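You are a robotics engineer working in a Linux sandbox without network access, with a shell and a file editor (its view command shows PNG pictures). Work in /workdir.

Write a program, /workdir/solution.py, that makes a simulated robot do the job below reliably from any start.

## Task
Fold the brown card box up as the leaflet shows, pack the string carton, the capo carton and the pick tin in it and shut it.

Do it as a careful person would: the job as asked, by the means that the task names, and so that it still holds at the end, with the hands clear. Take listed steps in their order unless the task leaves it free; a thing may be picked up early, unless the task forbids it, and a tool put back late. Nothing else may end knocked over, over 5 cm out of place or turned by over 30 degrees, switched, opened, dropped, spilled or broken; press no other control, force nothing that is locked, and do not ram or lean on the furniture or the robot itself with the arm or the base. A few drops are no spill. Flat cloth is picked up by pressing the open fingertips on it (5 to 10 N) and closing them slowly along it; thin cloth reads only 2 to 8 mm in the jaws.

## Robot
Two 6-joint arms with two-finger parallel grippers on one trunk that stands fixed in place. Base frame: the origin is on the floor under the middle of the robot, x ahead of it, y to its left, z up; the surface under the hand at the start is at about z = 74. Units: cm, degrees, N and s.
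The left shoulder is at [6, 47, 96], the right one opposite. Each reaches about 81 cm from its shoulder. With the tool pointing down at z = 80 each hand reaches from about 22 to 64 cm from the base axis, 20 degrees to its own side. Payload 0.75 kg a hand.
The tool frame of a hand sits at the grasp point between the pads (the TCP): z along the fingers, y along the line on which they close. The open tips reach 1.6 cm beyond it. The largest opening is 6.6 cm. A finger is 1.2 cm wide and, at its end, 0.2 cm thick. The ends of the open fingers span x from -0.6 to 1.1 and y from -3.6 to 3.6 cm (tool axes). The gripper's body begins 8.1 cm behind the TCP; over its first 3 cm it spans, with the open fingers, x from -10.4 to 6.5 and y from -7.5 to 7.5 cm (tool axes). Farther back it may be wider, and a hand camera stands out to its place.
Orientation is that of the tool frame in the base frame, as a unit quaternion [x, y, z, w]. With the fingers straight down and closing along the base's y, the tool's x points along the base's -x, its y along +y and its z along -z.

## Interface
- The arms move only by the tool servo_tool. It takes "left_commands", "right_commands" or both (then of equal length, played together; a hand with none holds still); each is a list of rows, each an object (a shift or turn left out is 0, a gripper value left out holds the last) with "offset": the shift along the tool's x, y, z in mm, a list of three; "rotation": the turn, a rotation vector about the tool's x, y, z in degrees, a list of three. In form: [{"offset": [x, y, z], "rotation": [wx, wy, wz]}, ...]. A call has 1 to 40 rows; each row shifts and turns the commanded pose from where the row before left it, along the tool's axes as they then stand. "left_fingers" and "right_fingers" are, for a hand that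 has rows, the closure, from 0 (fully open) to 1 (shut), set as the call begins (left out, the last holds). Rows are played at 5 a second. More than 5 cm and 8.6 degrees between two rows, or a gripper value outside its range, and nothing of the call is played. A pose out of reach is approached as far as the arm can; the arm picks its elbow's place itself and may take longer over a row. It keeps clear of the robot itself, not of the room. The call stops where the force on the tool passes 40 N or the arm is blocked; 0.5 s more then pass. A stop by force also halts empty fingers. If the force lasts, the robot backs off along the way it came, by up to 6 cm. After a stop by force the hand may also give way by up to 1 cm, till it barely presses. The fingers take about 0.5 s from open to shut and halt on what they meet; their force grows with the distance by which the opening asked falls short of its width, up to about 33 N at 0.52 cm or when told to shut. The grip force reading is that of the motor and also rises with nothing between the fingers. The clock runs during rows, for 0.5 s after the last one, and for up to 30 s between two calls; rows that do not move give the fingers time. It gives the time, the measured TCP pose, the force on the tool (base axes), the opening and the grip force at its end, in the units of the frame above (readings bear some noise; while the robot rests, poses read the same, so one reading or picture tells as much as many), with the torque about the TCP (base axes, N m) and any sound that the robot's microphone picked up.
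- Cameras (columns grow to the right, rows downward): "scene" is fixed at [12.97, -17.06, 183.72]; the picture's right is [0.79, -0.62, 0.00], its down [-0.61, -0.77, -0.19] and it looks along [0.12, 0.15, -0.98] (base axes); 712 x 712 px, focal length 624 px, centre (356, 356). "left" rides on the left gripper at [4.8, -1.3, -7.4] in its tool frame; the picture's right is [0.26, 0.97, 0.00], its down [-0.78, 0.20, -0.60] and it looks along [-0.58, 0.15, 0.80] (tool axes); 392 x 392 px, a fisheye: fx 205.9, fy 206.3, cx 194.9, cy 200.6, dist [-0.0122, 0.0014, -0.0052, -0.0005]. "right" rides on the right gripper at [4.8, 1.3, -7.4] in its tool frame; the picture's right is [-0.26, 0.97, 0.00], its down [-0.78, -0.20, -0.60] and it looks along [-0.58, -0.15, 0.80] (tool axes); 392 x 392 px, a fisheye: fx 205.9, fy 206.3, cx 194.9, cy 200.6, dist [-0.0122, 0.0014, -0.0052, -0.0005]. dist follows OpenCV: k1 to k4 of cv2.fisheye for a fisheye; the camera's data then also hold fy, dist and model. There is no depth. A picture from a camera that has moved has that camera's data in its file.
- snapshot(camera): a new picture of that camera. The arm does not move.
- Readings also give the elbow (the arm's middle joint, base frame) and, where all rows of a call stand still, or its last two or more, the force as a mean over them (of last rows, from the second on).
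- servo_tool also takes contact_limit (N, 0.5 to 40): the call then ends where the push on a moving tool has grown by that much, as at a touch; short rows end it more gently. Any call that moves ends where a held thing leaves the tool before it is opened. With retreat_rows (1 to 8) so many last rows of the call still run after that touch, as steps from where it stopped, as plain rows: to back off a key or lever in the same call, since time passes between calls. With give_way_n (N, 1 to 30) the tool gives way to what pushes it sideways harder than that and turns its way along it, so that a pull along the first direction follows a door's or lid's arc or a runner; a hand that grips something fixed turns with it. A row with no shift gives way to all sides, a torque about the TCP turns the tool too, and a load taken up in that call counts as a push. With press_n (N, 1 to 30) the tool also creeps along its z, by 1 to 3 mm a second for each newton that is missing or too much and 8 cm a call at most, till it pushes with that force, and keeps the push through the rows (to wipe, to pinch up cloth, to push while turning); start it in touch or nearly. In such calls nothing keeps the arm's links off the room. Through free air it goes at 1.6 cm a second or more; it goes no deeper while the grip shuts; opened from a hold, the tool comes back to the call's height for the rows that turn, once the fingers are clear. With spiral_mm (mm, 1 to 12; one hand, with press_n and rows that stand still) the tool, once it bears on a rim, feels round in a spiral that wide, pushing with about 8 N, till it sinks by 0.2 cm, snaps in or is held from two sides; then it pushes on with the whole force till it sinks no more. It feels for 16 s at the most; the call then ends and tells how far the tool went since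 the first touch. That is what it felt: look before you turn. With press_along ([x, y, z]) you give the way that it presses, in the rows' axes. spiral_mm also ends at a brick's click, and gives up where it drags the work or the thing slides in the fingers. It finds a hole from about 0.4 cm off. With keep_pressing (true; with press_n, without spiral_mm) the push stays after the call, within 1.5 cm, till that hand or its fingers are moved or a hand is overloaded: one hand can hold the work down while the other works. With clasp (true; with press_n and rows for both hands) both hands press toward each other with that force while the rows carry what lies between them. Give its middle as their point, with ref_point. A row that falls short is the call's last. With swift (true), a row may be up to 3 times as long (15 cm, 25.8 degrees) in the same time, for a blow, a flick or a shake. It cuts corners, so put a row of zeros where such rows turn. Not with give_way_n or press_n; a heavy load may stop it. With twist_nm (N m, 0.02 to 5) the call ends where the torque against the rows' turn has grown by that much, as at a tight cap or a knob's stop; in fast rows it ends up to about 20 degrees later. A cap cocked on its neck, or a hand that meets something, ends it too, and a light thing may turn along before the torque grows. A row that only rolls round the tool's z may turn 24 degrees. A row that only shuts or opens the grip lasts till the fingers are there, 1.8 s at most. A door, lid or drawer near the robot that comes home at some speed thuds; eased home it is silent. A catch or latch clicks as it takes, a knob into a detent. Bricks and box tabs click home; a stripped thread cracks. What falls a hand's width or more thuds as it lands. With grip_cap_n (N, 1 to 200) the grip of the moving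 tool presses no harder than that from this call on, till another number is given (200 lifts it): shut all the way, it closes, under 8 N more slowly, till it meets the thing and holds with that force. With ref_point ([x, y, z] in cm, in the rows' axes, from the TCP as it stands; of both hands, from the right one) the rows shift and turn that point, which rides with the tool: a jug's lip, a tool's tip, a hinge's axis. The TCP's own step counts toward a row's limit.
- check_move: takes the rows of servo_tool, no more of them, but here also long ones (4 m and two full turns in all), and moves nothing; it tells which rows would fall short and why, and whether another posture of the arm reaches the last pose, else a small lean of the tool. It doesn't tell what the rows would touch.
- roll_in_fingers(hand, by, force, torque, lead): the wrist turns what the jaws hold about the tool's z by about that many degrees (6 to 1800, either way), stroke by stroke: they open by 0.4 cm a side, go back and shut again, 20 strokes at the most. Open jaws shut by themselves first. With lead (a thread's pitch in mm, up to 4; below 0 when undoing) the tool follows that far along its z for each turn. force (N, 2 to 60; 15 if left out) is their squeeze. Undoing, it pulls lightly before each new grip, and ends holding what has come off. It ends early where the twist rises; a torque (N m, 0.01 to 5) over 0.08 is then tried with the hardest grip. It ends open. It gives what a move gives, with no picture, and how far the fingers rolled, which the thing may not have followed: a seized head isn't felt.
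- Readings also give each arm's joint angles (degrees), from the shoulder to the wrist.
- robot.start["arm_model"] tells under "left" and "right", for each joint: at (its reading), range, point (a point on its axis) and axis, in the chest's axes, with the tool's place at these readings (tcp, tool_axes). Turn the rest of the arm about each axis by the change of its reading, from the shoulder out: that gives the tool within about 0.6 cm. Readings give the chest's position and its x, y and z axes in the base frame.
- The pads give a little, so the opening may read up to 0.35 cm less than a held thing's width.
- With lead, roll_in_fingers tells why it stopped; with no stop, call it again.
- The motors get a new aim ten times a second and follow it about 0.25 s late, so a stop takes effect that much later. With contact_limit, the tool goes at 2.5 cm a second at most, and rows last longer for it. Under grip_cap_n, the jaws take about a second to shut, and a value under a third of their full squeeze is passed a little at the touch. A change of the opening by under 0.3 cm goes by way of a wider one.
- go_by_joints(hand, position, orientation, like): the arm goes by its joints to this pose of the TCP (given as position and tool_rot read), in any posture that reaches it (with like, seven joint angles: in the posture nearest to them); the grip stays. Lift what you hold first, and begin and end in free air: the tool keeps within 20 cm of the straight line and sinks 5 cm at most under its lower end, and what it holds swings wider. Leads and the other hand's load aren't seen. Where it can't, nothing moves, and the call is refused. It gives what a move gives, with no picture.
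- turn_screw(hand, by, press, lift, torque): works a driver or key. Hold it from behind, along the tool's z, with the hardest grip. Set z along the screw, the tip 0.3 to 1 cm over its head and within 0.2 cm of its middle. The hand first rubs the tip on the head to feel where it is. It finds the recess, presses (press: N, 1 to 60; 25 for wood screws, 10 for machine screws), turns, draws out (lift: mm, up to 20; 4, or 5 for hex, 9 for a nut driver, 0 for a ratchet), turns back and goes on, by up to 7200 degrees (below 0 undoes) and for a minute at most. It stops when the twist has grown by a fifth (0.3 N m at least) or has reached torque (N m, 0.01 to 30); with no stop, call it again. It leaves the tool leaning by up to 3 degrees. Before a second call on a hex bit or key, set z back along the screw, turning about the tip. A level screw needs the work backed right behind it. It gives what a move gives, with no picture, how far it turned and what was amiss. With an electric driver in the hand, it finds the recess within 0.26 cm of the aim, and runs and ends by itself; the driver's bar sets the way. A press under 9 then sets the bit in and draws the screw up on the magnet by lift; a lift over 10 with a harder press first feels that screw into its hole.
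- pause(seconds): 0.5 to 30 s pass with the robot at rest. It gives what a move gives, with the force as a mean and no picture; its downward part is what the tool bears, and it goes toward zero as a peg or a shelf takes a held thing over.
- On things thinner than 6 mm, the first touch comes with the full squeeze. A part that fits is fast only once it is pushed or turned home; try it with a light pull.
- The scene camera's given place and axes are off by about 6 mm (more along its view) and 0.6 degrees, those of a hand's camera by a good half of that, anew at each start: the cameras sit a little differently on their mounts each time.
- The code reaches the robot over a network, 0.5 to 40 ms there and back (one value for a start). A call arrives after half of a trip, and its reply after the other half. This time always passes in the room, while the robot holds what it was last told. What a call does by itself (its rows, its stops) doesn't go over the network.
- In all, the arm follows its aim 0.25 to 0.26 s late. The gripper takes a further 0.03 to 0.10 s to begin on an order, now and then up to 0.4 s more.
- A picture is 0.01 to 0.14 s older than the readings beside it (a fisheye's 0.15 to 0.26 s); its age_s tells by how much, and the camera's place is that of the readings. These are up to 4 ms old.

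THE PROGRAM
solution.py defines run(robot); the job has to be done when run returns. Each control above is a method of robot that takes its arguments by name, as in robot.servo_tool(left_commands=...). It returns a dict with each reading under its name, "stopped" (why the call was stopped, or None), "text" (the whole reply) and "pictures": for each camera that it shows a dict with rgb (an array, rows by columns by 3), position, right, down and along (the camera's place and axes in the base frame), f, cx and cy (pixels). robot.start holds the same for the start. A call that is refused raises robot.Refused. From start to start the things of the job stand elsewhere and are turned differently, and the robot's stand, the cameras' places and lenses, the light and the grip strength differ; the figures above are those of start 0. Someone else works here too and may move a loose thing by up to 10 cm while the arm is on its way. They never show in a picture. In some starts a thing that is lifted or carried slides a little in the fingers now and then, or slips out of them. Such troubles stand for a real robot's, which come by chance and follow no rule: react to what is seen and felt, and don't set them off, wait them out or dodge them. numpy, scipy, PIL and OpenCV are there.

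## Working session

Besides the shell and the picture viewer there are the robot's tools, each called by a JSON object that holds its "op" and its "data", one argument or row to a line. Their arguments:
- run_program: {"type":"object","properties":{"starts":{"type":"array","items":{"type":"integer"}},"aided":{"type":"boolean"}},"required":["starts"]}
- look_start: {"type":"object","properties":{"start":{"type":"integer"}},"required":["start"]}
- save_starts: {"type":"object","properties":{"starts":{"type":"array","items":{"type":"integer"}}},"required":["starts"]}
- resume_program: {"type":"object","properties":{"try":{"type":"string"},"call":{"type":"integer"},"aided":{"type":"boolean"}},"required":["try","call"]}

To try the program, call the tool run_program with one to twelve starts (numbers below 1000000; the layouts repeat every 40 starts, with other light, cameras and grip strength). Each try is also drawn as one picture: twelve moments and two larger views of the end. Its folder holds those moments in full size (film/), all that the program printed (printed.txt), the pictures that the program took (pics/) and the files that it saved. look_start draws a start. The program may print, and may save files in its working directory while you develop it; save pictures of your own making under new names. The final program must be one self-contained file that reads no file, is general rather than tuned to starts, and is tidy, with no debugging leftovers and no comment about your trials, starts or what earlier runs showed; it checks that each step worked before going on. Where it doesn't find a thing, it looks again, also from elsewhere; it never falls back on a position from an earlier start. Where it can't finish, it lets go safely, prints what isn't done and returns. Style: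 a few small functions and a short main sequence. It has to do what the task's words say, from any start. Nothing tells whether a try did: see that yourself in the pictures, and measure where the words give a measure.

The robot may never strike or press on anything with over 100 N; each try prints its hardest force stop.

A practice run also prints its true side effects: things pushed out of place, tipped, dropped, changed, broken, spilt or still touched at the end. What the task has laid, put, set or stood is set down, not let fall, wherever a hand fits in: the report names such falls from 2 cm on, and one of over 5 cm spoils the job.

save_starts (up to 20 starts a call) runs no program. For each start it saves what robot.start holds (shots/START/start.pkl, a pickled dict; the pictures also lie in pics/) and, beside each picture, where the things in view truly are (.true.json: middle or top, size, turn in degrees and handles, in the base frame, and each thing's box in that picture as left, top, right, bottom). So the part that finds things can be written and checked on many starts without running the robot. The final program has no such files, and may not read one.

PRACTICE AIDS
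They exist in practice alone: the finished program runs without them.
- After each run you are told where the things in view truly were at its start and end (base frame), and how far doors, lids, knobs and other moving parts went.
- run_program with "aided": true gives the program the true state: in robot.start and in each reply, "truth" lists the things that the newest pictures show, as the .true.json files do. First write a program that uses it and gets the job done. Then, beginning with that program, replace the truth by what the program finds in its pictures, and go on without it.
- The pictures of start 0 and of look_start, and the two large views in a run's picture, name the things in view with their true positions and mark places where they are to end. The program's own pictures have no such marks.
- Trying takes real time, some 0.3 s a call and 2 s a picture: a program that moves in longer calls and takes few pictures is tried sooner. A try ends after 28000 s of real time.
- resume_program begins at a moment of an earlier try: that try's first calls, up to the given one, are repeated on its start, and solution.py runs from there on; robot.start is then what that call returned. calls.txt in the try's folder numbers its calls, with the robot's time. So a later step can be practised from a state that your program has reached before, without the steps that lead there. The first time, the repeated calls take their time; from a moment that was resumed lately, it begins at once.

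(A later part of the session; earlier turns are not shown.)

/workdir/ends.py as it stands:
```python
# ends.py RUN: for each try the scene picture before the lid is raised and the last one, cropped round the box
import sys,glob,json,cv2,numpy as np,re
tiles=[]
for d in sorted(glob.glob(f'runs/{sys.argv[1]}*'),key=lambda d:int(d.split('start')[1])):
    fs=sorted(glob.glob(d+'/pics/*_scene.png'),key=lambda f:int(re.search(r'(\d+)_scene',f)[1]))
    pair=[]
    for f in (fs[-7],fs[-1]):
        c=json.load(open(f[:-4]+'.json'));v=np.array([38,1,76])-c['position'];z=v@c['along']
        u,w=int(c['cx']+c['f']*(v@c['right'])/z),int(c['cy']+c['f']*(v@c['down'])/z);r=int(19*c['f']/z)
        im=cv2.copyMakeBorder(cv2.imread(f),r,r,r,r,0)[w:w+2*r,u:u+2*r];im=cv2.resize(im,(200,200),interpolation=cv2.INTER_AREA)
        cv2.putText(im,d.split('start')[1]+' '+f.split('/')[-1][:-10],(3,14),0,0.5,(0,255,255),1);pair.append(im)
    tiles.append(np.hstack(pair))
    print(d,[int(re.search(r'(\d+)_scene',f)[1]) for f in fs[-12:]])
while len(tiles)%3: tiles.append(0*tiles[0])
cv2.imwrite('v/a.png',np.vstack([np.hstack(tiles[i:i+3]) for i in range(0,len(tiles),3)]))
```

{"op": "run_program", "data": {
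  "starts": [178,180,181,182,183,184,186,187,188,189]
}}

```text
start 178: the program ran to its end; ended at 1289 s after 676 calls; force stops 0; side effects: none; picture: runs/095_start178/film.png
truly, at the start (base frame, cm): brown card box middle [28.3, 1.9, 74.1], turned -177.0 degrees; string carton middle [27.0, -51.3, 74.8], turned -141.0 degrees; brown card box inside top [28.3, 1.7, 74.3], turned -177.0 degrees; capo carton middle [48.4, -31.4, 74.8], turned 41.0 degrees; pick tin middle [35.8, 31.8, 74.8], turned 112.0 degrees; brown card box lid flap middle [30.0, -30.6, 74.1], turned to 0.0 degrees (shut 90.0, open 0.0); brown card box left lid wing middle [40.7, -20.0, 74.1], turned to 0.0 degrees (shut 90.0, open 0.0); brown card box front wall middle [27.7, 13.2, 74.1], turned to -0.0 degrees (shut 90.0, open 0.0); brown card box wall top middle [27.5, 16.2, 74.1], turned to -0.0 degrees (shut 90.0, open 0.0); brown card box lid middle [29.4, -20.2, 74.1], turned to 0.0 degrees (shut 90.0, open 0.0); brown card box right side middle [16.0, 1.2, 74.1], turned to 0.0 degrees (shut 90.0, open 0.0); brown card box left side middle [40.6, 2.5, 74.1], turned to 0.0 degrees (shut 90.0, open 0.0); brown card box inner wall middle [27.4, 19.1, 74.1], turned to -0.0 degrees (shut 90.0, open 0.0); brown card box right front ear middle [15.4, 12.5, 74.1], turned to -0.0 degrees (shut 90.0, open 0.0); brown card box back wall middle [28.9, -9.4, 74.1], turned to -0.0 degrees (shut 90.0, open 0.0); brown card box left front ear middle [40.0, 13.7, 74.1], turned to -0.0 degrees (shut 90.0, open 0.0)
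truly, at the end (base frame, cm): brown card box middle [37.2, 2.2, 74.1], turned -174.0 degrees; brown card box inside top [37.2, 2.0, 74.3], turned -174.0 degrees; brown card box wall top middle [36.2, 10.5, 79.5], turned to 78.5 degrees (shut 90.0, open 0.0); brown card box front wall middle [36.2, 10.8, 76.8], turned to 89.6 degrees (shut 90.0, open 0.0); brown card box inner wall middle [36.3, 10.1, 77.0], turned to 100.6 degrees (shut 90.0, open 0.0); brown card box lid flap middle [36.3, 9.7, 76.9], turned to 86.4 degrees (shut 90.0, open 0.0); brown card box right back ear middle [31.4, -6.9, 76.8], turned to 89.9 degrees (shut 90.0, open 0.0); brown card box back wall middle [38.1, -6.5, 76.8], turned to 87.7 degrees (shut 90.0, open 0.0); brown card box lid middle [37.2, 1.5, 79.3], turned to 93.4 degrees (shut 90.0, open 0.0); brown card box right lid wing middle [28.1, 0.7, 77.2], turned to 89.9 degrees (shut 90.0, open 0.0); brown card box right side middle [27.6, 1.1, 76.8], turned to 89.6 degrees (shut 90.0, open 0.0); brown card box left side middle [46.8, 3.3, 76.8], turned to 89.6 degrees (shut 90.0, open 0.0)
truly, parts that move: brown card box lid flap turns from 90 (shut) to 0 (open) degrees: 0 at the start, 0 to 120.2 on the way, 86.4 at the end; brown card box left lid wing turns from 90 (shut) to 0 (open) degrees: 0 at the start, 0 to 164.6 on the way, 97.1 at the end; brown card box front wall turns from 90 (shut) to 0 (open) degrees: -0 at the start, -2.8 to 90.6 on the way, 89.6 at the end; brown card box wall top turns from 90 (shut) to 0 (open) degrees: -0 at the start, -0.2 to 80.7 on the way, 78.5 at the end; brown card box lid turns from 90 (shut) to 0 (open) degrees: 0 at the start, -1 to 93.4 on the way, 93.4 at the end; brown card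 box right side turns from 90 (shut) to 0 (open) degrees: 0 at the start, 0 to 151.1 on the way, 89.6 at the end; brown card box left side turns from 90 (shut) to 0 (open) degrees: 0 at the start, 0 to 149.5 on the way, 89.6 at the end; brown card box inner wall turns from 90 (shut) to 0 (open) degrees: -0 at the start, -0 to 127.6 on the way, 100.6 at the end

start 180: the program ran to its end; ended at 1197 s after 610 calls; force stops 0; side effects: none; picture: runs/095_start180/film.png
truly, at the start (base frame, cm): brown card box middle [43.5, -0.5, 74.1], turned 174.0 degrees; string carton middle [27.5, -39.1, 74.8], turned 154.0 degrees; brown card box inside top [43.5, -0.7, 74.3], turned 174.0 degrees; capo carton middle [45.3, -47.3, 74.8], turned -65.0 degrees; pick tin middle [44.2, 38.2, 74.8], turned -92.0 degrees; brown card box right front ear middle [32.4, 11.9, 74.1], turned to -0.0 degrees (shut 90.0, open 0.0); brown card box right side middle [31.2, 0.8, 74.1], turned to 0.0 degrees (shut 90.0, open 0.0); brown card box right lid wing middle [30.0, -21.7, 74.1], turned to 0.0 degrees (shut 90.0, open 0.0); brown card box lid middle [41.2, -22.5, 74.1], turned to 0.0 degrees (shut 90.0, open 0.0); brown card box front wall middle [44.6, 10.8, 74.1], turned to -0.0 degrees (shut 90.0, open 0.0); brown card box wall top middle [44.9, 13.7, 74.1], turned to -0.0 degrees (shut 90.0, open 0.0); brown card box lid flap middle [40.2, -32.8, 74.1], turned to 0.0 degrees (shut 90.0, open 0.0); brown card box back wall middle [42.3, -11.8, 74.1], turned to -0.0 degrees (shut 90.0, open 0.0); brown card box inner wall middle [45.2, 16.7, 74.1], turned to -0.0 degrees (shut 90.0, open 0.0); brown card box right back ear middle [30.1, -10.4, 74.1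], turned to 0.0 degrees (shut 90.0, open 0.0); brown card box left lid wing middle [52.4, -24.0, 74.1], turned to 0.0 degrees (shut 90.0, open 0.0)
truly, at the end (base frame, cm): brown card box middle [38.0, 2.4, 74.1], turned -172.0 degrees; brown card box inside top [38.0, 2.2, 74.3], turned -172.0 degrees; brown card box wall top middle [36.8, 10.7, 79.5], turned to 79.0 degrees (shut 90.0, open 0.0); brown card box front wall middle [36.8, 11.0, 76.8], turned to 89.6 degrees (shut 90.0, open 0.0); brown card box inner wall middle [36.9, 10.3, 77.0], turned to 100.1 degrees (shut 90.0, open 0.0); brown card box lid flap middle [36.9, 9.8, 76.8], turned to 86.0 degrees (shut 90.0, open 0.0); brown card box right back ear middle [32.5, -6.8, 76.8], turned to 89.6 degrees (shut 90.0, open 0.0); brown card box back wall middle [39.2, -6.3, 76.8], turned to 87.8 degrees (shut 90.0, open 0.0); brown card box lid middle [38.1, 1.7, 79.2], turned to 93.8 degrees (shut 90.0, open 0.0); brown card box right side middle [28.4, 1.0, 76.8], turned to 89.6 degrees (shut 90.0, open 0.0); brown card box right lid wing middle [29.0, 0.7, 77.1], turned to 90.9 degrees (shut 90.0, open 0.0); brown card box left side middle [47.6, 3.8, 76.8], turned to 89.6 degrees (shut 90.0, open 0.0)
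truly, parts that move: brown card box right front ear turns from 90 (shut) to 0 (open) degrees: -0 at the start, -54.3 to 152.5 on the way, 89.6 at the end; brown card box right side turns from 90 (shut) to 0 (open) degrees: 0 at the start, 0 to 153.5 on the way, 89.6 at the end; brown card box right lid wing turns from 90 (shut) to 0 (open) degrees: 0 at the start, 0 to 154.8 on the way, 90.9 at the end; brown card box lid turns from 90 (shut) to 0 (open) degrees: 0 at the start, -0.9 to 93.8 on the way, 93.8 at the end; brown card box front wall turns from 90 (shut) to 0 (open) degrees: -0 at the start, -0.3 to 90.9 on the way, 89.6 at the end; brown card box wall top turns from 90 (shut) to 0 (open) degrees: -0 at the start, -0.7 to 81.4 on the way, 79 at the end; brown card box lid flap turns from 90 (shut) to 0 (open) degrees: 0 at the start, 0 to 121.1 on the way, 86 at the end; brown card box back wall turns from 90 (shut) to 0 (open) degrees: -0 at the start, -1.9 to 90.6 on the way, 87.8 at the end

start 181: the program ran to its end; ended at 1279 s after 664 calls; force stops 0; side effects: none; picture: runs/095_start181/film.png
truly, at the start (base frame, cm): brown card box middle [40.1, 16.6, 74.1], turned 164.0 degrees; string carton middle [37.9, -32.8, 74.8], turned -96.0 degrees; brown card box inside top [40.0, 16.4, 74.3], turned 164.0 degrees; capo carton middle [52.4, -17.4, 74.8], turned -3.0 degrees; pick tin middle [42.3, 43.7, 74.8], turned 119.0 degrees; brown card box front wall middle [43.2, 27.4, 74.1], turned to -0.0 degrees (shut 90.0, open 0.0); brown card box wall top middle [44.1, 30.3, 74.1], turned to -0.0 degrees (shut 90.0, open 0.0); brown card box lid middle [33.8, -4.7, 74.1], turned to 0.0 degrees (shut 90.0, open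 0.0); brown card box inner wall middle [44.9, 33.1, 74.1], turned to -0.0 degrees (shut 90.0, open 0.0); brown card box lid flap middle [30.9, -14.6, 74.1], turned to 0.0 degrees (shut 90.0, open 0.0); brown card box left lid wing middle [44.6, -8.2, 74.1], turned to 0.0 degrees (shut 90.0, open 0.0); brown card box left front ear middle [55.0, 23.9, 74.1], turned to -0.0 degrees (shut 90.0, open 0.0); brown card box right front ear middle [31.4, 30.8, 74.1], turned to -0.0 degrees (shut 90.0, open 0.0); brown card box left side middle [51.9, 13.1, 74.1], turned to 0.0 degrees (shut 90.0, open 0.0); brown card box right side middle [28.2, 20.0, 74.1], turned to 0.0 degrees (shut 90.0, open 0.0); brown card box right lid wing middle [22.9, -1.8, 74.1], turned to 0.0 degrees (shut 90.0, open 0.0)
truly, at the end (base frame, cm): brown card box middle [38.1, 2.1, 74.1], turned -175.0 degrees; brown card box inside top [38.1, 1.9, 74.3], turned -175.0 degrees; brown card box wall top middle [37.4, 10.4, 79.5], turned to 78.3 degrees (shut 90.0, open 0.0); brown card box front wall middle [37.4, 10.7, 76.8], turned to 89.6 degrees (shut 90.0, open 0.0); brown card box inner wall middle [37.5, 10.0, 77.0], turned to 100.7 degrees (shut 90.0, open 0.0); brown card box lid flap middle [37.5, 9.6, 77.1], turned to 87.0 degrees (shut 90.0, open 0.0); brown card box right back ear middle [32.1, -6.8, 76.8], turned to 89.9 degrees (shut 90.0, open 0.0); brown card box back wall middle [38.9, -6.6, 76.8], turned to 87.7 degrees (shut 90.0, open 0.0); brown card box lid middle [38.2, 1.4, 79.4], turned to 92.8 degrees (shut 90.0, open 0.0); brown card box right lid wing middle [29.0, 1.0, 77.3], turned to 90.6 degrees (shut 90.0, open 0.0); brown card box right side middle [28.5,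 1.3, 76.8], turned to 89.7 degrees (shut 90.0, open 0.0); brown card box left side middle [47.8, 2.9, 76.8], turned to 89.6 degrees (shut 90.0, open 0.0)
truly, parts that move: brown card box front wall turns from 90 (shut) to 0 (open) degrees: -0 at the start, -2.3 to 90.9 on the way, 89.6 at the end; brown card box wall top turns from 90 (shut) to 0 (open) degrees: -0 at the start, -0.9 to 80.6 on the way, 78.3 at the end; brown card box lid turns from 90 (shut) to 0 (open) degrees: 0 at the start, -0.2 to 93.1 on the way, 92.8 at the end; brown card box inner wall turns from 90 (shut) to 0 (open) degrees: -0 at the start, -0.2 to 125.7 on the way, 100.7 at the end; brown card box lid flap turns from 90 (shut) to 0 (open) degrees: 0 at the start, 0 to 124.7 on the way, 87 at the end; brown card box left lid wing turns from 90 (shut) to 0 (open) degrees: 0 at the start, 0 to 161.5 on the way, 94.8 at the end; brown card box left front ear turns from 90 (shut) to 0 (open) degrees: -0 at the start, -29.9 to 150.8 on the way, 89.6 at the end; brown card box right front ear turns from 90 (shut) to 0 (open) degrees: -0 at the start, -44.2 to 152.5 on the way, 89.6 at the end

start 182: the program ran to its end; ended at 1519 s after 813 calls; force stops 14, the hardest at 40 N; side effects: none; picture: runs/095_start182/film.png
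truly, at the start (base frame, cm): brown card box middle [36.0, -4.5, 74.1], turned 143.0 degrees; string carton middle [40.4, -41.7, 74.8], turned -69.0 degrees; brown card box inside top [35.9, -4.6, 74.3], turned 143.0 degrees; capo carton middle [54.6, -21.8, 74.8], turned 167.0 degrees; pick tin middle [36.2, 32.9, 74.8], turned -113.0 degrees; brown card box left back ear middle [39.1, -20.9, 74.1], turned to 0.0 degrees (shut 90.0, open 0.0); brown card box left side middle [45.8, -11.9, 74.1], turned to 0.0 degrees (shut 90.0, open 0.0); brown card box left lid wing middle [31.5, -29.2, 74.1], turned to 0.0 degrees (shut 90.0, open 0.0); brown card box right front ear middle [33.0, 11.9, 74.1], turned to -0.0 degrees (shut 90.0, open 0.0); brown card box front wall middle [42.8, 4.6, 74.1], turned to -0.0 degrees (shut 90.0, open 0.0); brown card box wall top middle [44.6, 7.0, 74.1], turned to -0.0 degrees (shut 90.0, open 0.0); brown card box back wall middle [29.2, -13.5, 74.1], turned to -0.0 degrees (shut 90.0, open 0.0); brown card box right side middle [26.2, 2.9, 74.1], turned to 0.0 degrees (shut 90.0, open 0.0); brown card box inner wall middle [46.4, 9.3, 74.1], turned to -0.0 degrees (shut 90.0, open 0.0); brown card box lid middle [22.7, -22.1, 74.1], turned to -0.0 degrees (shut 90.0, open 0.0); brown card box left front ear middle [52.6, -2.9, 74.1], turned to -0.0 degrees (shut 90.0, open 0.0)
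truly, at the end (base frame, cm): brown card box middle [38.9, 0.6, 74.1], turned -173.0 degrees; brown card box inside top [38.9, 0.5, 74.3], turned -173.0 degrees; brown card box wall top middle [38.0, 8.9, 79.5], turned to 78.6 degrees (shut 90.0, open 0.0); brown card box front wall middle [37.9, 9.2, 76.8], turned to 89.6 degrees (shut 90.0, open 0.0); brown card box inner wall middle [38.0, 8.5, 77.0], turned to 100.5 degrees (shut 90.0, open 0.0); brown card box right back ear middle [33.2, -8.4, 76.8], turned to 89.8 degrees (shut 90.0, open 0.0); brown card box lid flap middle [38.1, 8.1, 76.9], turned to 86.3 degrees (shut 90.0, open 0.0); brown card box back wall middle [39.9, -8.1, 76.8], turned to 87.7 degrees (shut 90.0, open 0.0); brown card box lid middle [39.0, -0.1, 79.3], turned to 93.5 degrees (shut 90.0, open 0.0); brown card box right lid wing middle [29.8, -0.8, 77.2], turned to 90.0 degrees (shut 90.0, open 0.0); brown card box right side middle [29.3, -0.5, 76.8], turned to 89.7 degrees (shut 90.0, open 0.0); brown card box left side middle [48.5, 1.7, 76.8], turned to 89.6 degrees (shut 90.0, open 0.0)
truly, parts that move: brown card box left back ear turns from 90 (shut) to 0 (open) degrees: 0 at the start, -23.7 to 153.5 on the way, 89.5 at the end; brown card box left side turns from 90 (shut) to 0 (open) degrees: 0 at the start, 0 to 144.9 on the way, 89.6 at the end; brown card box left lid wing turns from 90 (shut) to 0 (open) degrees: 0 at the start, 0 to 166.1 on the way, 95.1 at the end; brown card box right front ear turns from 90 (shut) to 0 (open) degrees: -0 at the start, -63.2 to 151.9 on the way, 89.6 at the end; brown card box front wall turns from 90 (shut) to 0 (open) degrees: -0 at the start, -3 to 90.7 on the way, 89.6 at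 the end; brown card box wall top turns from 90 (shut) to 0 (open) degrees: -0 at the start, -0.4 to 81.6 on the way, 78.6 at the end; brown card box back wall turns from 90 (shut) to 0 (open) degrees: -0 at the start, -2.1 to 90.6 on the way, 87.7 at the end; brown card box right side turns from 90 (shut) to 0 (open) degrees: 0 at the start, 0 to 156.3 on the way, 89.7 at the end

start 183: the program ran to its end; ended at 1251 s after 636 calls; force stops 0; side effects: none; picture: runs/095_start183/film.png
truly, at the start (base frame, cm): brown card box middle [45.5, 8.5, 74.1], turned 155.0 degrees; string carton middle [52.8, -41.9, 74.8], turned 162.0 degrees; brown card box inside top [45.4, 8.4, 74.3], turned 155.0 degrees; capo carton middle [53.7, -24.2, 74.8], turned 53.0 degrees; pick tin middle [70.0, 39.7, 74.8], turned 73.0 degrees; brown card box right side middle [34.4, 13.7, 74.1], turned to 0.0 degrees (shut 90.0, open 0.0); brown card box right back ear middle [29.6, 3.5, 74.1], turned to 0.0 degrees (shut 90.0, open 0.0); brown card box right front ear middle [39.1, 23.9, 74.1], turned to -0.0 degrees (shut 90.0, open 0.0); brown card box back wall middle [40.7, -1.7, 74.1], turned to -0.0 degrees (shut 90.0, open 0.0); brown card box lid flap middle [31.8, -20.9, 74.1], turned to 0.0 degrees (shut 90.0, open 0.0); brown card box lid middle [36.2, -11.5, 74.1], turned to 0.0 degrees (shut 90.0, open 0.0); brown card box front wall middle [50.3, 18.8, 74.1], turned to -0.0 degrees (shut 90.0, open 0.0); brown card box right lid wing middle [25.8, -7.1, 74.1], turned to 0.0 degrees (shut 90.0, open 0.0); brown card box wall top middle [51.6, 21.5, 74.1], turned to -0.0 degrees (shut 90.0, open 0.0); brown card box left lid wing middle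 [46.2, -16.6, 74.1], turned to 0.0 degrees (shut 90.0, open 0.0); brown card box inner wall middle [52.8, 24.2, 74.1], turned to -0.0 degrees (shut 90.0, open 0.0)
truly, at the end (base frame, cm): brown card box middle [38.4, 1.3, 74.1], turned -173.0 degrees; brown card box inside top [38.4, 1.1, 74.3], turned -173.0 degrees; brown card box wall top middle [37.3, 9.5, 79.5], turned to 77.8 degrees (shut 90.0, open 0.0); brown card box right back ear middle [32.8, -7.9, 76.8], turned to 89.6 degrees (shut 90.0, open 0.0); brown card box front wall middle [37.3, 9.9, 76.8], turned to 89.6 degrees (shut 90.0, open 0.0); brown card box inner wall middle [37.4, 9.2, 77.0], turned to 101.3 degrees (shut 90.0, open 0.0); brown card box lid flap middle [37.4, 8.7, 76.9], turned to 86.2 degrees (shut 90.0, open 0.0); brown card box back wall middle [39.5, -7.4, 76.8], turned to 87.7 degrees (shut 90.0, open 0.0); brown card box right lid wing middle [29.4, -0.3, 77.2], turned to 90.6 degrees (shut 90.0, open 0.0); brown card box lid middle [38.5, 0.6, 79.3], turned to 93.6 degrees (shut 90.0, open 0.0); brown card box right side middle [28.8, 0.0, 76.8], turned to 89.7 degrees (shut 90.0, open 0.0); brown card box left side middle [48.0, 2.5, 76.8], turned to 89.7 degrees (shut 90.0, open 0.0)
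truly, parts that move: brown card box right side turns from 90 (shut) to 0 (open) degrees: 0 at the start, -0.1 to 151.5 on the way, 89.7 at the end; brown card box right back ear turns from 90 (shut) to 0 (open) degrees: 0 at the start, -46.9 to 155 on the way, 89.6 at the end; brown card box right front ear turns from 90 (shut) to 0 (open) degrees: -0 at the start, -46.9 to 151.8 on the way, 89.6 at the end; brown card box back wall turns from 90 (shut) to 0 (open) degrees: -0 at the start, -1.7 to 90.5 on the way, 87.7 at the end; brown card box lid flap turns from 90 (shut) to 0 (open) degrees: 0 at the start, 0 to 123.3 on the way, 86.2 at the end; brown card box lid turns from 90 (shut) to 0 (open) degrees: 0 at the start, -0.9 to 93.7 on the way, 93.6 at the end; brown card box front wall turns from 90 (shut) to 0 (open) degrees: -0 at the start, -3.9 to 91.1 on the way, 89.6 at the end; brown card box right lid wing turns from 90 (shut) to 0 (open) degrees: 0 at the start, 0 to 162.7 on the way, 90.6 at the end

start 184: the program ran to its end; ended at 1185 s after 591 calls; force stops 0; side effects: none; picture: runs/095_start184/film.png
truly, at the start (base frame, cm): brown card box middle [42.4, 11.0, 74.1], turned 163.0 degrees; string carton middle [45.9, -46.4, 74.8], turned 69.0 degrees; brown card box inside top [42.3, 10.8, 74.3], turned 163.0 degrees; capo carton middle [24.8, -44.6, 74.8], turned 77.0 degrees; pick tin middle [35.9, 42.7, 74.8], turned 127.0 degrees; brown card box left lid wing middle [46.5, -13.8, 74.1], turned to 0.0 degrees (shut 90.0, open 0.0); brown card box lid flap middle [32.8, -20.1, 74.1], turned to 0.0 degrees (shut 90.0, open 0.0); brown card box right side middle [30.6, 14.6, 74.1], turned to 0.0 degrees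 (shut 90.0, open 0.0); brown card box right front ear middle [34.0, 25.4, 74.1], turned to -0.0 degrees (shut 90.0, open 0.0); brown card box lid middle [35.8, -10.2, 74.1], turned to 0.0 degrees (shut 90.0, open 0.0); brown card box right back ear middle [27.3, 3.9, 74.1], turned to 0.0 degrees (shut 90.0, open 0.0); brown card box front wall middle [45.7, 21.8, 74.1], turned to -0.0 degrees (shut 90.0, open 0.0); brown card box back wall middle [39.0, 0.1, 74.1], turned to -0.0 degrees (shut 90.0, open 0.0); brown card box wall top middle [46.6, 24.6, 74.1], turned to -0.0 degrees (shut 90.0, open 0.0); brown card box left back ear middle [50.8, -3.4, 74.1], turned to 0.0 degrees (shut 90.0, open 0.0); brown card box inner wall middle [47.5, 27.4, 74.1], turned to -0.0 degrees (shut 90.0, open 0.0)
truly, at the end (base frame, cm): brown card box middle [37.9, 1.7, 74.1], turned -175.0 degrees; brown card box inside top [37.9, 1.6, 74.3], turned -175.0 degrees; brown card box wall top middle [37.1, 10.1, 79.5], turned to 78.9 degrees (shut 90.0, open 0.0); brown card box front wall middle [37.0, 10.4, 76.8], turned to 89.6 degrees (shut 90.0, open 0.0); brown card box inner wall middle [37.1, 9.7, 77.0], turned to 100.1 degrees (shut 90.0, open 0.0); brown card box right back ear middle [32.0, -7.2, 76.8], turned to 90.2 degrees (shut 90.0, open 0.0); brown card box lid flap middle [37.1, 9.2, 76.8], turned to 86.1 degrees (shut 90.0, open 0.0); brown card box back wall middle [38.7, -7.0, 76.8], turned to 87.8 degrees (shut 90.0, open 0.0); brown card box lid middle [37.9, 1.0, 79.2], turned to 93.7 degrees (shut 90.0, open 0.0); brown card box right lid wing middle [28.7, 0.4, 77.2], turned to 90.0 degrees (shut 90.0, open 0.0); brown card box right side middle [28.2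, 0.8, 76.8], turned to 89.7 degrees (shut 90.0, open 0.0); brown card box left side middle [47.5, 2.7, 76.8], turned to 89.7 degrees (shut 90.0, open 0.0)
truly, parts that move: brown card box left lid wing turns from 90 (shut) to 0 (open) degrees: 0 at the start, 0 to 160.9 on the way, 93.5 at the end; brown card box lid flap turns from 90 (shut) to 0 (open) degrees: 0 at the start, 0 to 122.1 on the way, 86.1 at the end; brown card box right side turns from 90 (shut) to 0 (open) degrees: 0 at the start, 0 to 156.4 on the way, 89.7 at the end; brown card box right front ear turns from 90 (shut) to 0 (open) degrees: -0 at the start, -63.5 to 152.6 on the way, 89.6 at the end; brown card box lid turns from 90 (shut) to 0 (open) degrees: 0 at the start, -0.8 to 94.1 on the way, 93.7 at the end; brown card box right back ear turns from 90 (shut) to 0 (open) degrees: 0 at the start, -63.4 to 154.7 on the way, 90.2 at the end; brown card box front wall turns from 90 (shut) to 0 (open) degrees: -0 at the start, -3 to 90.7 on the way, 89.6 at the end; brown card box back wall turns from 90 (shut) to 0 (open) degrees: -0 at the start, -2.2 to 90.6 on the way, 87.8 at the end

start 186: the program ran to its end; ended at 1166 s after 603 calls; force stops 0; side effects: none; picture: runs/095_start186/film.png
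truly, at the start (base frame, cm): brown card box middle [30.3, -6.3, 74.1], turned -156.0 degrees; string carton middle [23.2, -53.2, 74.8], turned 131.0 degrees; brown card box inside top [30.3, -6.5, 74.3], turned -156.0 degrees; capo carton middle [28.8, -42.9, 74.8], turned 178.0 degrees; pick tin middle [36.5, 20.4, 74.8], turned -72.0 degrees; brown card box front wall middle [25.6, 4.0, 74.1], turned to -0.0 degrees (shut 90.0, open 0.0); brown card box wall top middle [24.4, 6.7, 74.1], turned to -0.0 degrees (shut 90.0, open 0.0); brown card box right side middle [19.0, -11.4, 74.1], turned to 0.0 degrees (shut 90.0, open 0.0); brown card box right lid wing middle [29.2, -31.4, 74.1], turned to 0.0 degrees (shut 90.0, open 0.0); brown card box left side middle [41.5, -1.3, 74.1], turned to 0.0 degrees (shut 90.0, open 0.0); brown card box inner wall middle [23.2, 9.4, 74.1], turned to -0.0 degrees (shut 90.0, open 0.0); brown card box right front ear middle [14.4, -1.1, 74.1], turned to -0.0 degrees (shut 90.0, open 0.0); brown card box left front ear middle [36.9, 9.0, 74.1], turned to -0.0 degrees (shut 90.0, open 0.0); brown card box back wall middle [34.9, -16.7, 74.1], turned to -0.0 degrees (shut 90.0, open 0.0); brown card box right back ear middle [23.6, -21.6, 74.1], turned to 0.0 degrees (shut 90.0, open 0.0); brown card box lid middle [39.3, -26.5, 74.1], turned to 0.0 degrees (shut 90.0, open 0.0)
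truly, at the end (base frame, cm): brown card box middle [37.4, 1.6, 74.1], turned -174.0 degrees; brown card box inside top [37.4, 1.5, 74.3], turned -174.0 degrees; brown card box wall top middle [36.6, 9.9, 79.5], turned to 78.8 degrees (shut 90.0, open 0.0); brown card box front wall middle [36.6, 10.3, 76.8], turned to 89.6 degrees (shut 90.0, open 0.0); brown card box inner wall middle [36.6, 9.6, 77.0], turned to 100.3 degrees (shut 90.0, open 0.0); brown card box lid flap middle [36.7, 9.1, 77.0], turned to 86.7 degrees (shut 90.0, open 0.0); brown card box right back ear middle [31.5, -7.3, 76.8], turned to 89.7 degrees (shut 90.0, open 0.0); brown card box back wall middle [38.3, -7.1, 76.8], turned to 87.7 degrees (shut 90.0, open 0.0); brown card box lid middle [37.5, 0.9, 79.3], turned to 93.1 degrees (shut 90.0, open 0.0); brown card box right lid wing middle [28.3, 0.3, 77.3], turned to 89.9 degrees (shut 90.0, open 0.0); brown card box right side middle [27.8, 0.7, 76.8], turned to 89.6 degrees (shut 90.0, open 0.0); brown card box left side middle [47.0, 2.6, 76.8], turned to 89.5 degrees (shut 90.0, open 0.0)
truly, parts that move: brown card box front wall turns from 90 (shut) to 0 (open) degrees: -0 at the start, -0.3 to 91.1 on the way, 89.6 at the end; brown card box wall top turns from 90 (shut) to 0 (open) degrees: -0 at the start, -0.4 to 81.1 on the way, 78.8 at the end; brown card box right side turns from 90 (shut) to 0 (open) degrees: 0 at the start, 0 to 152.8 on the way, 89.6 at the end; brown card box right lid wing turns from 90 (shut) to 0 (open) degrees: 0 at the start, 0 to 163.6 on the way, 89.9 at the end; brown card box left side turns from 90 (shut) to 0 (open) degrees: 0 at the start, 0 to 150.5 on the way, 89.5 at the end; brown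 card box inner wall turns from 90 (shut) to 0 (open) degrees: -0 at the start, -0 to 126.5 on the way, 100.3 at the end; brown card box right front ear turns from 90 (shut) to 0 (open) degrees: -0 at the start, -51.7 to 151.8 on the way, 89.6 at the end; brown card box left front ear turns from 90 (shut) to 0 (open) degrees: -0 at the start, -42.2 to 151.9 on the way, 89.6 at the end

start 187: the program ran to its end; ended at 1130 s after 579 calls; force stops 0; side effects: none; picture: runs/095_start187/film.png
truly, at the start (base frame, cm): brown card box middle [47.7, 10.2, 74.1], turned 146.0 degrees; string carton middle [51.5, -25.8, 74.8], turned -103.0 degrees; brown card box inside top [47.6, 10.1, 74.3], turned 146.0 degrees; capo carton middle [51.9, -37.3, 74.8], turned -44.0 degrees; pick tin middle [41.5, 39.9, 74.8], turned -3.0 degrees; brown card box lid middle [35.3, -8.1, 74.2], turned to -0.0 degrees (shut 90.0, open 0.0); brown card box lid flap middle [29.4, -16.6, 74.2], turned to 0.0 degrees (shut 90.0, open 0.0); brown card box left lid wing middle [44.4, -14.7, 74.2], turned to 0.0 degrees (shut 90.0, open 0.0); brown card box right lid wing middle [25.8, -2.0, 74.1], turned to 0.0 degrees (shut 90.0, open 0.0); brown card box right back ear middle [31.2, 7.8, 74.2], turned to 0.0 degrees (shut 90.0, open 0.0); brown card box back wall middle [41.4, 0.8, 74.2], turned to 0.0 degrees (shut 90.0, open 0.0); brown card box right side middle [37.6, 17.1, 74.2], turned to 0.0 degrees (shut 90.0, open 0.0); brown card box left back ear middle [51.5, -6.0, 74.1], turned to 0.0 degrees (shut 90.0, open 0.0); brown card box right front ear middle [43.9, 26.4, 74.2], turned to -0.0 degrees (shut 90.0, open 0.0); brown card box front wall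 middle [54.1, 19.5, 74.1], turned to 0.0 degrees (shut 90.0, open 0.0); brown card box wall top middle [55.8, 22.0, 74.1], turned to 0.0 degrees (shut 90.0, open 0.0)
truly, at the end (base frame, cm): brown card box middle [38.0, 1.6, 74.1], turned -174.0 degrees; brown card box inside top [38.0, 1.4, 74.3], turned -174.0 degrees; brown card box wall top middle [37.1, 9.9, 79.5], turned to 77.9 degrees (shut 90.0, open 0.0); brown card box front wall middle [37.1, 10.2, 76.8], turned to 89.6 degrees (shut 90.0, open 0.0); brown card box right back ear middle [32.1, -7.4, 76.8], turned to 89.6 degrees (shut 90.0, open 0.0); brown card box inner wall middle [37.2, 9.5, 77.0], turned to 101.1 degrees (shut 90.0, open 0.0); brown card box lid flap middle [37.2, 9.1, 76.9], turned to 86.5 degrees (shut 90.0, open 0.0); brown card box back wall middle [38.9, -7.1, 76.8], turned to 87.7 degrees (shut 90.0, open 0.0); brown card box lid middle [38.0, 0.9, 79.3], turned to 93.3 degrees (shut 90.0, open 0.0); brown card box right lid wing middle [28.9, 0.3, 77.2], turned to 90.5 degrees (shut 90.0, open 0.0); brown card box right side middle [28.4, 0.6, 76.8], turned to 89.6 degrees (shut 90.0, open 0.0); brown card box left side middle [47.6, 2.6, 76.8], turned to 89.5 degrees (shut 90.0, open 0.0)
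truly, parts that move: brown card box lid turns from 90 (shut) to 0 (open) degrees: -0 at the start, -0.8 to 93.3 on the way, 93.3 at the end; brown card box lid flap turns from 90 (shut) to 0 (open) degrees: 0 at the start, 0 to 123.1 on the way, 86.5 at the end; brown card box left lid wing turns from 90 (shut) to 0 (open) degrees: 0 at the start, 0 to 163.2 on the way, 95.5 at the end; brown card box right lid wing turns from 90 (shut) to 0 (open) degrees: 0 at the start, 0 to 165.7 on the way, 90.5 at the end; brown card box right back ear turns from 90 (shut) to 0 (open) degrees: 0 at the start, -39.6 to 155.4 on the way, 89.6 at the end; brown card box back wall turns from 90 (shut) to 0 (open) degrees: 0 at the start, -1.4 to 90.5 on the way, 87.7 at the end; brown card box right side turns from 90 (shut) to 0 (open) degrees: 0 at the start, 0 to 149.6 on the way, 89.6 at the end; brown card box left back ear turns from 90 (shut) to 0 (open) degrees: 0 at the start, -27.9 to 153.6 on the way, 89.5 at the end

start 188: the program ran to its end; ended at 1255 s after 652 calls; force stops 1, the hardest at 40 N; side effects: none; picture: runs/095_start188/film.png
truly, at the start (base frame, cm): brown card box middle [37.8, 8.9, 74.1], turned 143.0 degrees; string carton middle [46.0, -31.4, 74.8], turned -127.0 degrees; brown card box inside top [37.7, 8.8, 74.3], turned 143.0 degrees; capo carton middle [50.9, -19.6, 74.8], turned -134.0 degrees; pick tin middle [39.6, 38.3, 74.8], turned 106.0 degrees; brown card box left lid wing middle [33.4, -15.8, 74.1], turned to 0.0 degrees (shut 90.0, open 0.0); brown card box left back ear middle [40.9, -7.5, 74.1], turned to 0.0 degrees (shut 90.0, open 0.0); brown card box lid middle [24.6, -8.8, 74.1], turned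 to 0.0 degrees (shut 90.0, open 0.0); brown card box right side middle [27.9, 16.3, 74.1], turned to 0.0 degrees (shut 90.0, open 0.0); brown card box back wall middle [31.0, -0.2, 74.1], turned to -0.0 degrees (shut 90.0, open 0.0); brown card box right front ear middle [34.7, 25.3, 74.1], turned to -0.0 degrees (shut 90.0, open 0.0); brown card box front wall middle [44.6, 18.0, 74.1], turned to -0.0 degrees (shut 90.0, open 0.0); brown card box lid flap middle [18.4, -17.1, 74.1], turned to 0.0 degrees (shut 90.0, open 0.0); brown card box right back ear middle [21.2, 7.2, 74.1], turned to 0.0 degrees (shut 90.0, open 0.0); brown card box wall top middle [46.3, 20.4, 74.1], turned to -0.0 degrees (shut 90.0, open 0.0); brown card box inner wall middle [48.1, 22.7, 74.1], turned to -0.0 degrees (shut 90.0, open 0.0)
truly, at the end (base frame, cm): brown card box middle [37.1, 1.6, 74.1], turned -174.0 degrees; brown card box inside top [37.2, 1.5, 74.3], turned -174.0 degrees; brown card box wall top middle [36.3, 9.9, 79.5], turned to 79.9 degrees (shut 90.0, open 0.0); brown card box front wall middle [36.2, 10.3, 76.8], turned to 89.6 degrees (shut 90.0, open 0.0); brown card box inner wall middle [36.3, 9.6, 77.0], turned to 99.3 degrees (shut 90.0, open 0.0); brown card box right back ear middle [31.3, -7.4, 76.8], turned to 89.7 degrees (shut 90.0, open 0.0); brown card box lid flap middle [36.4, 9.1, 76.7], turned to 85.7 degrees (shut 90.0, open 0.0); brown card box back wall middle [38.1, -7.1, 76.8], turned to 87.7 degrees (shut 90.0, open 0.0); brown card box lid middle [37.2, 0.9, 79.2], turned to 94.1 degrees (shut 90.0, open 0.0); brown card box right lid wing middle [28.0, 0.2, 77.1], turned to 90.2 degrees (shut 90.0, open 0.0); brown card box right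 side middle [27.5, 0.6, 76.8], turned to 89.7 degrees (shut 90.0, open 0.0); brown card box left side middle [46.8, 2.6, 76.8], turned to 89.7 degrees (shut 90.0, open 0.0)
truly, parts that move: brown card box left lid wing turns from 90 (shut) to 0 (open) degrees: 0 at the start, 0 to 163.6 on the way, 92.5 at the end; brown card box left back ear turns from 90 (shut) to 0 (open) degrees: 0 at the start, -32.7 to 154.1 on the way, 89.5 at the end; brown card box lid turns from 90 (shut) to 0 (open) degrees: 0 at the start, -0.5 to 94.6 on the way, 94.1 at the end; brown card box right side turns from 90 (shut) to 0 (open) degrees: 0 at the start, 0 to 152.4 on the way, 89.7 at the end; brown card box back wall turns from 90 (shut) to 0 (open) degrees: -0 at the start, -2 to 90.5 on the way, 87.7 at the end; brown card box right front ear turns from 90 (shut) to 0 (open) degrees: -0 at the start, -50.4 to 151.6 on the way, 89.6 at the end; brown card box front wall turns from 90 (shut) to 0 (open) degrees: -0 at the start, -0.6 to 91.2 on the way, 89.6 at the end; brown card box lid flap turns from 90 (shut) to 0 (open) degrees: 0 at the start, 0 to 127.4 on the way, 85.7 at the end

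start 189: the program ran to its end; ended at 1352 s after 692 calls; force stops 0; side effects: none; picture: runs/095_start189/film.png
truly, at the start (base frame, cm): brown card box middle [38.1, 21.8, 74.1], turned 163.0 degrees; string carton middle [54.3, -20.3, 74.8], turned -81.0 degrees; brown card box inside top [38.1, 21.6, 74.3], turned 163.0 degrees; capo carton middle [52.0, -8.4, 74.8], turned 165.0 degrees; pick tin middle [53.6, 45.4, 74.8], turned -24.0 degrees; brown card box wall top middle [42.3, 35.5, 74.1], turned to -0.0 degrees (shut 90.0, open 0.0); brown card box front wall middle [41.4, 32.6, 74.1], turned to -0.0 degrees (shut 90.0, open 0.0); brown card box inner wall middle [43.1, 38.3, 74.1], turned to -0.0 degrees (shut 90.0, open 0.0); brown card box left front ear middle [53.2, 29.0, 74.1], turned to -0.0 degrees (shut 90.0, open 0.0); brown card box lid middle [31.7, 0.6, 74.1], turned to 0.0 degrees (shut 90.0, open 0.0); brown card box right front ear middle [29.6, 36.1, 74.1], turned to -0.0 degrees (shut 90.0, open 0.0); brown card box left lid wing middle [42.4, -3.0, 74.1], turned to 0.0 degrees (shut 90.0, open 0.0); brown card box lid flap middle [28.7, -9.3, 74.1], turned to 0.0 degrees (shut 90.0, open 0.0); brown card box left side middle [49.9, 18.2, 74.1], turned to 0.0 degrees (shut 90.0, open 0.0); brown card box back wall middle [34.9, 11.0, 74.1], turned to -0.0 degrees (shut 90.0, open 0.0); brown card box right side middle [26.3, 25.4, 74.1], turned to 0.0 degrees (shut 90.0, open 0.0)
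truly, at the end (base frame, cm): brown card box inside top [38.2, 2.2, 74.3], turned -172.0 degrees; brown card box wall top middle [37.0, 10.7, 79.5], turned to 79.4 degrees (shut 90.0, open 0.0); brown card box front wall middle [37.0, 11.0, 76.8], turned to 89.6 degrees (shut 90.0, open 0.0); brown card box inner wall middle [37.1, 10.3, 77.0], turned to 99.7 degrees (shut 90.0, open 0.0); brown card box lid flap middle [37.1, 9.9, 76.7], turned to 85.7 degrees (shut 90.0, open 0.0); brown card box right back ear middle [32.6, -6.7, 76.8], turned to 89.8 degrees (shut 90.0, open 0.0); brown card box back wall middle [39.3, -6.3, 76.8], turned to 87.8 degrees (shut 90.0, open 0.0); brown card box lid middle [38.2, 1.7, 79.2], turned to 94.1 degrees (shut 90.0, open 0.0); brown card box right side middle [28.6, 1.1, 76.8], turned to 89.7 degrees (shut 90.0, open 0.0); brown card box right lid wing middle [29.0, 0.7, 77.1], turned to 88.1 degrees (shut 90.0, open 0.0); brown card box left side middle [47.7, 3.7, 76.8], turned to 89.7 degrees (shut 90.0, open 0.0)
truly, parts that move: brown card box wall top turns from 90 (shut) to 0 (open) degrees: -0 at the start, -1.1 to 81.9 on the way, 79.4 at the end; brown card box front wall turns from 90 (shut) to 0 (open) degrees: -0 at the start, -3.5 to 90.6 on the way, 89.6 at the end; brown card box inner wall turns from 90 (shut) to 0 (open) degrees: -0 at the start, -0.1 to 128.7 on the way, 99.7 at the end; brown card box left front ear turns from 90 (shut) to 0 (open) degrees: -0 at the start, -29.6 to 150.4 on the way, 89.6 at the end; brown card box lid turns from 90 (shut) to 0 (open) degrees: 0 at the start, -0.9 to 94.2 on the way, 94.1 at the end; brown card box right front ear turns from 90 (shut) to 0 (open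) degrees: -0 at the start, -54.9 to 151 on the way, 89.6 at the end; brown card box left lid wing turns from 90 (shut) to 0 (open) degrees: 0 at the start, 0 to 164.2 on the way, 95.1 at the end; brown card box lid flap turns from 90 (shut) to 0 (open) degrees: 0 at the start, 0 to 119.9 on the way, 85.7 at the end
```

```bash
cd /workdir && cmp solution.py old2/solution_093.py && echo same && ls runs | tail -12 && for d in runs/095_*; do echo "== $d"; cat $d/printed.txt | head -5; done; python3 ends.py 095
```

```text
same
094_start175
094_start177
095_start178
095_start180
095_start181
095_start182
095_start183
095_start184
095_start186
095_start187
095_start188
095_start189
== runs/095_start178
== runs/095_start180
== runs/095_start181
== runs/095_start182
== runs/095_start183
== runs/095_start184
== runs/095_start186
== runs/095_start187
== runs/095_start188
== runs/095_start189
runs/095_start178 [626, 637, 647, 651, 655, 658, 663, 672, 681, 684, 692, 710]
runs/095_start180 [561, 571, 580, 584, 588, 591, 596, 605, 614, 617, 625, 643]
runs/095_start181 [610, 620, 629, 633, 637, 640, 646, 658, 667, 670, 678, 699]
runs/095_start182 [759, 768, 778, 782, 786, 789, 795, 806, 815, 818, 826, 847]
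runs/095_start183 [580, 594, 603, 607, 611, 614, 620, 631, 640, 643, 651, 671]
runs/095_start184 [542, 551, 560, 564, 568, 571, 576, 585, 594, 597, 605, 626]
runs/095_start186 [549, 558, 568, 572, 576, 579, 587, 597, 606, 609, 617, 635]
runs/095_start187 [529, 538, 548, 552, 556, 559, 564, 574, 583, 586, 594, 612]
runs/095_start188 [600, 610, 620, 624, 628, 631, 636, 647, 656, 659, 667, 688]
runs/095_start189 [641, 653, 662, 666, 670, 673, 678, 690, 699, 702, 710, 728]
```

View /workdir/v/a.png

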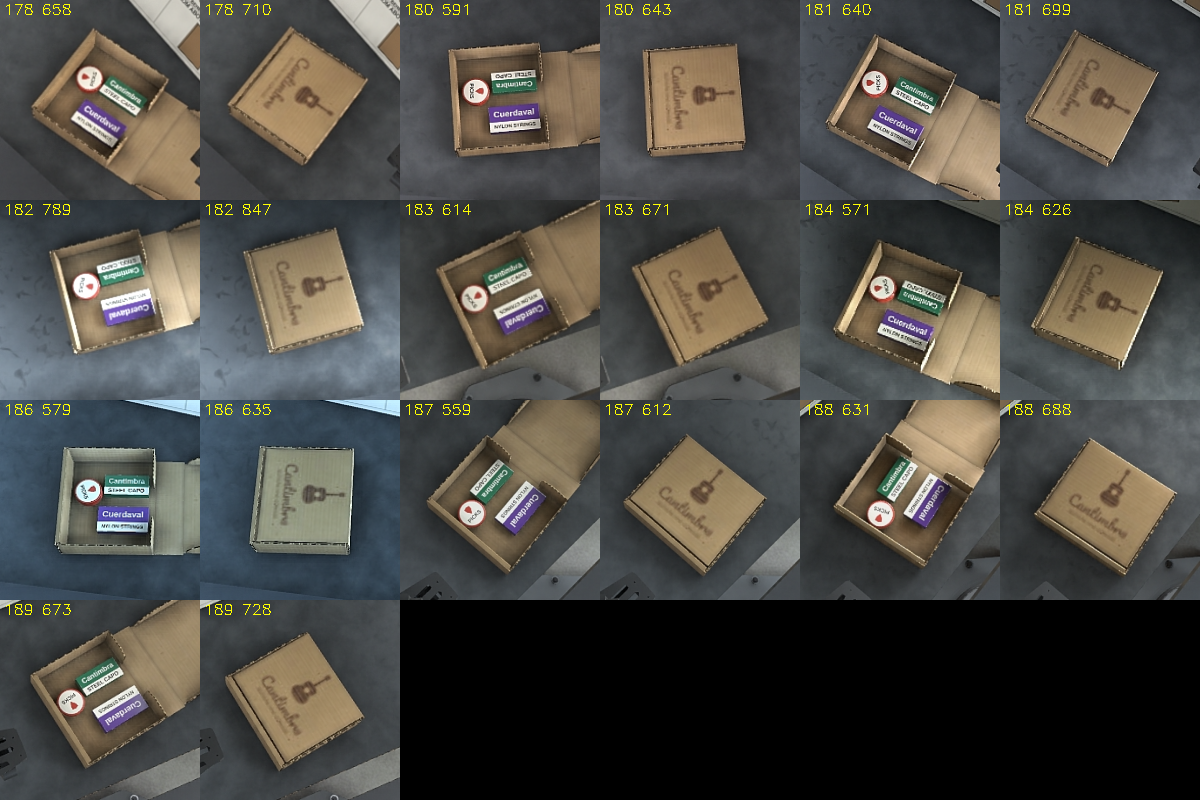

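```bash
cd /workdir && head -3 runs/095_start182/calls.txt; grep -n -i "stop\|force" runs/095_start182/calls.txt | head -40; ls runs/095_start182; cat tm.py; cat redo.py
```

```text
1 1.7 s go_by_joints
2 3.0 s go_by_joints
3 3.0 s snapshot
calls.txt
film
film.png
pics
printed.txt
solution.py
import sys,glob
for a in sys.argv[1:]:
    run,n=a.split(':');n=int(n);L=[l.split() for l in open(glob.glob(f'runs/09*_start{run}')[-1]+'/calls.txt')]
    k=max(i for i in range(n) if L[i][3]=='snapshot')
    print(a,' '.join(f'{float(L[i][1])-float(L[i-1][1]):.1f}' for i in range(k+1,n)))
# redo.py run:call ... : last scene + last hand picture before, first scene picture after
import sys,glob,cv2,numpy as np
def pics(run):
    d=glob.glob(f'runs/09[3-9]_start{run}')[-1]
    calls=[int(l.split()[0]) for l in open(d+'/calls.txt') if 'snapshot' in l]
    fs=[f for f in sorted(glob.glob(d+'/pics/*.png'),key=lambda f:int(f.split('/')[-1].split('_')[0])) if '/000_' not in f]
    return list(zip(calls,fs))
ims=[]
for a in sys.argv[1:]:
    run,n=a.split(':');n=int(n);P=pics(run)
    for c,f in ([p for p in P if p[0]<n and 'scene' in p[1]][-1],[p for p in P if p[0]<n and 'scene' not in p[1]][-1],[p for p in P if p[0]>n and 'scene' in p[1]][0]):
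        im=cv2.resize(cv2.imread(f),(310,310),interpolation=cv2.INTER_AREA);cv2.putText(im,f'{run} {c}',(3,14),0,0.5,(0,255,255),2);ims.append(im)
while len(ims)%6: ims.append(np.zeros_like(ims[0]))
cv2.imwrite('v/a.png',np.vstack([np.hstack(ims[i:i+6]) for i in range(0,len(ims),6)]))
```

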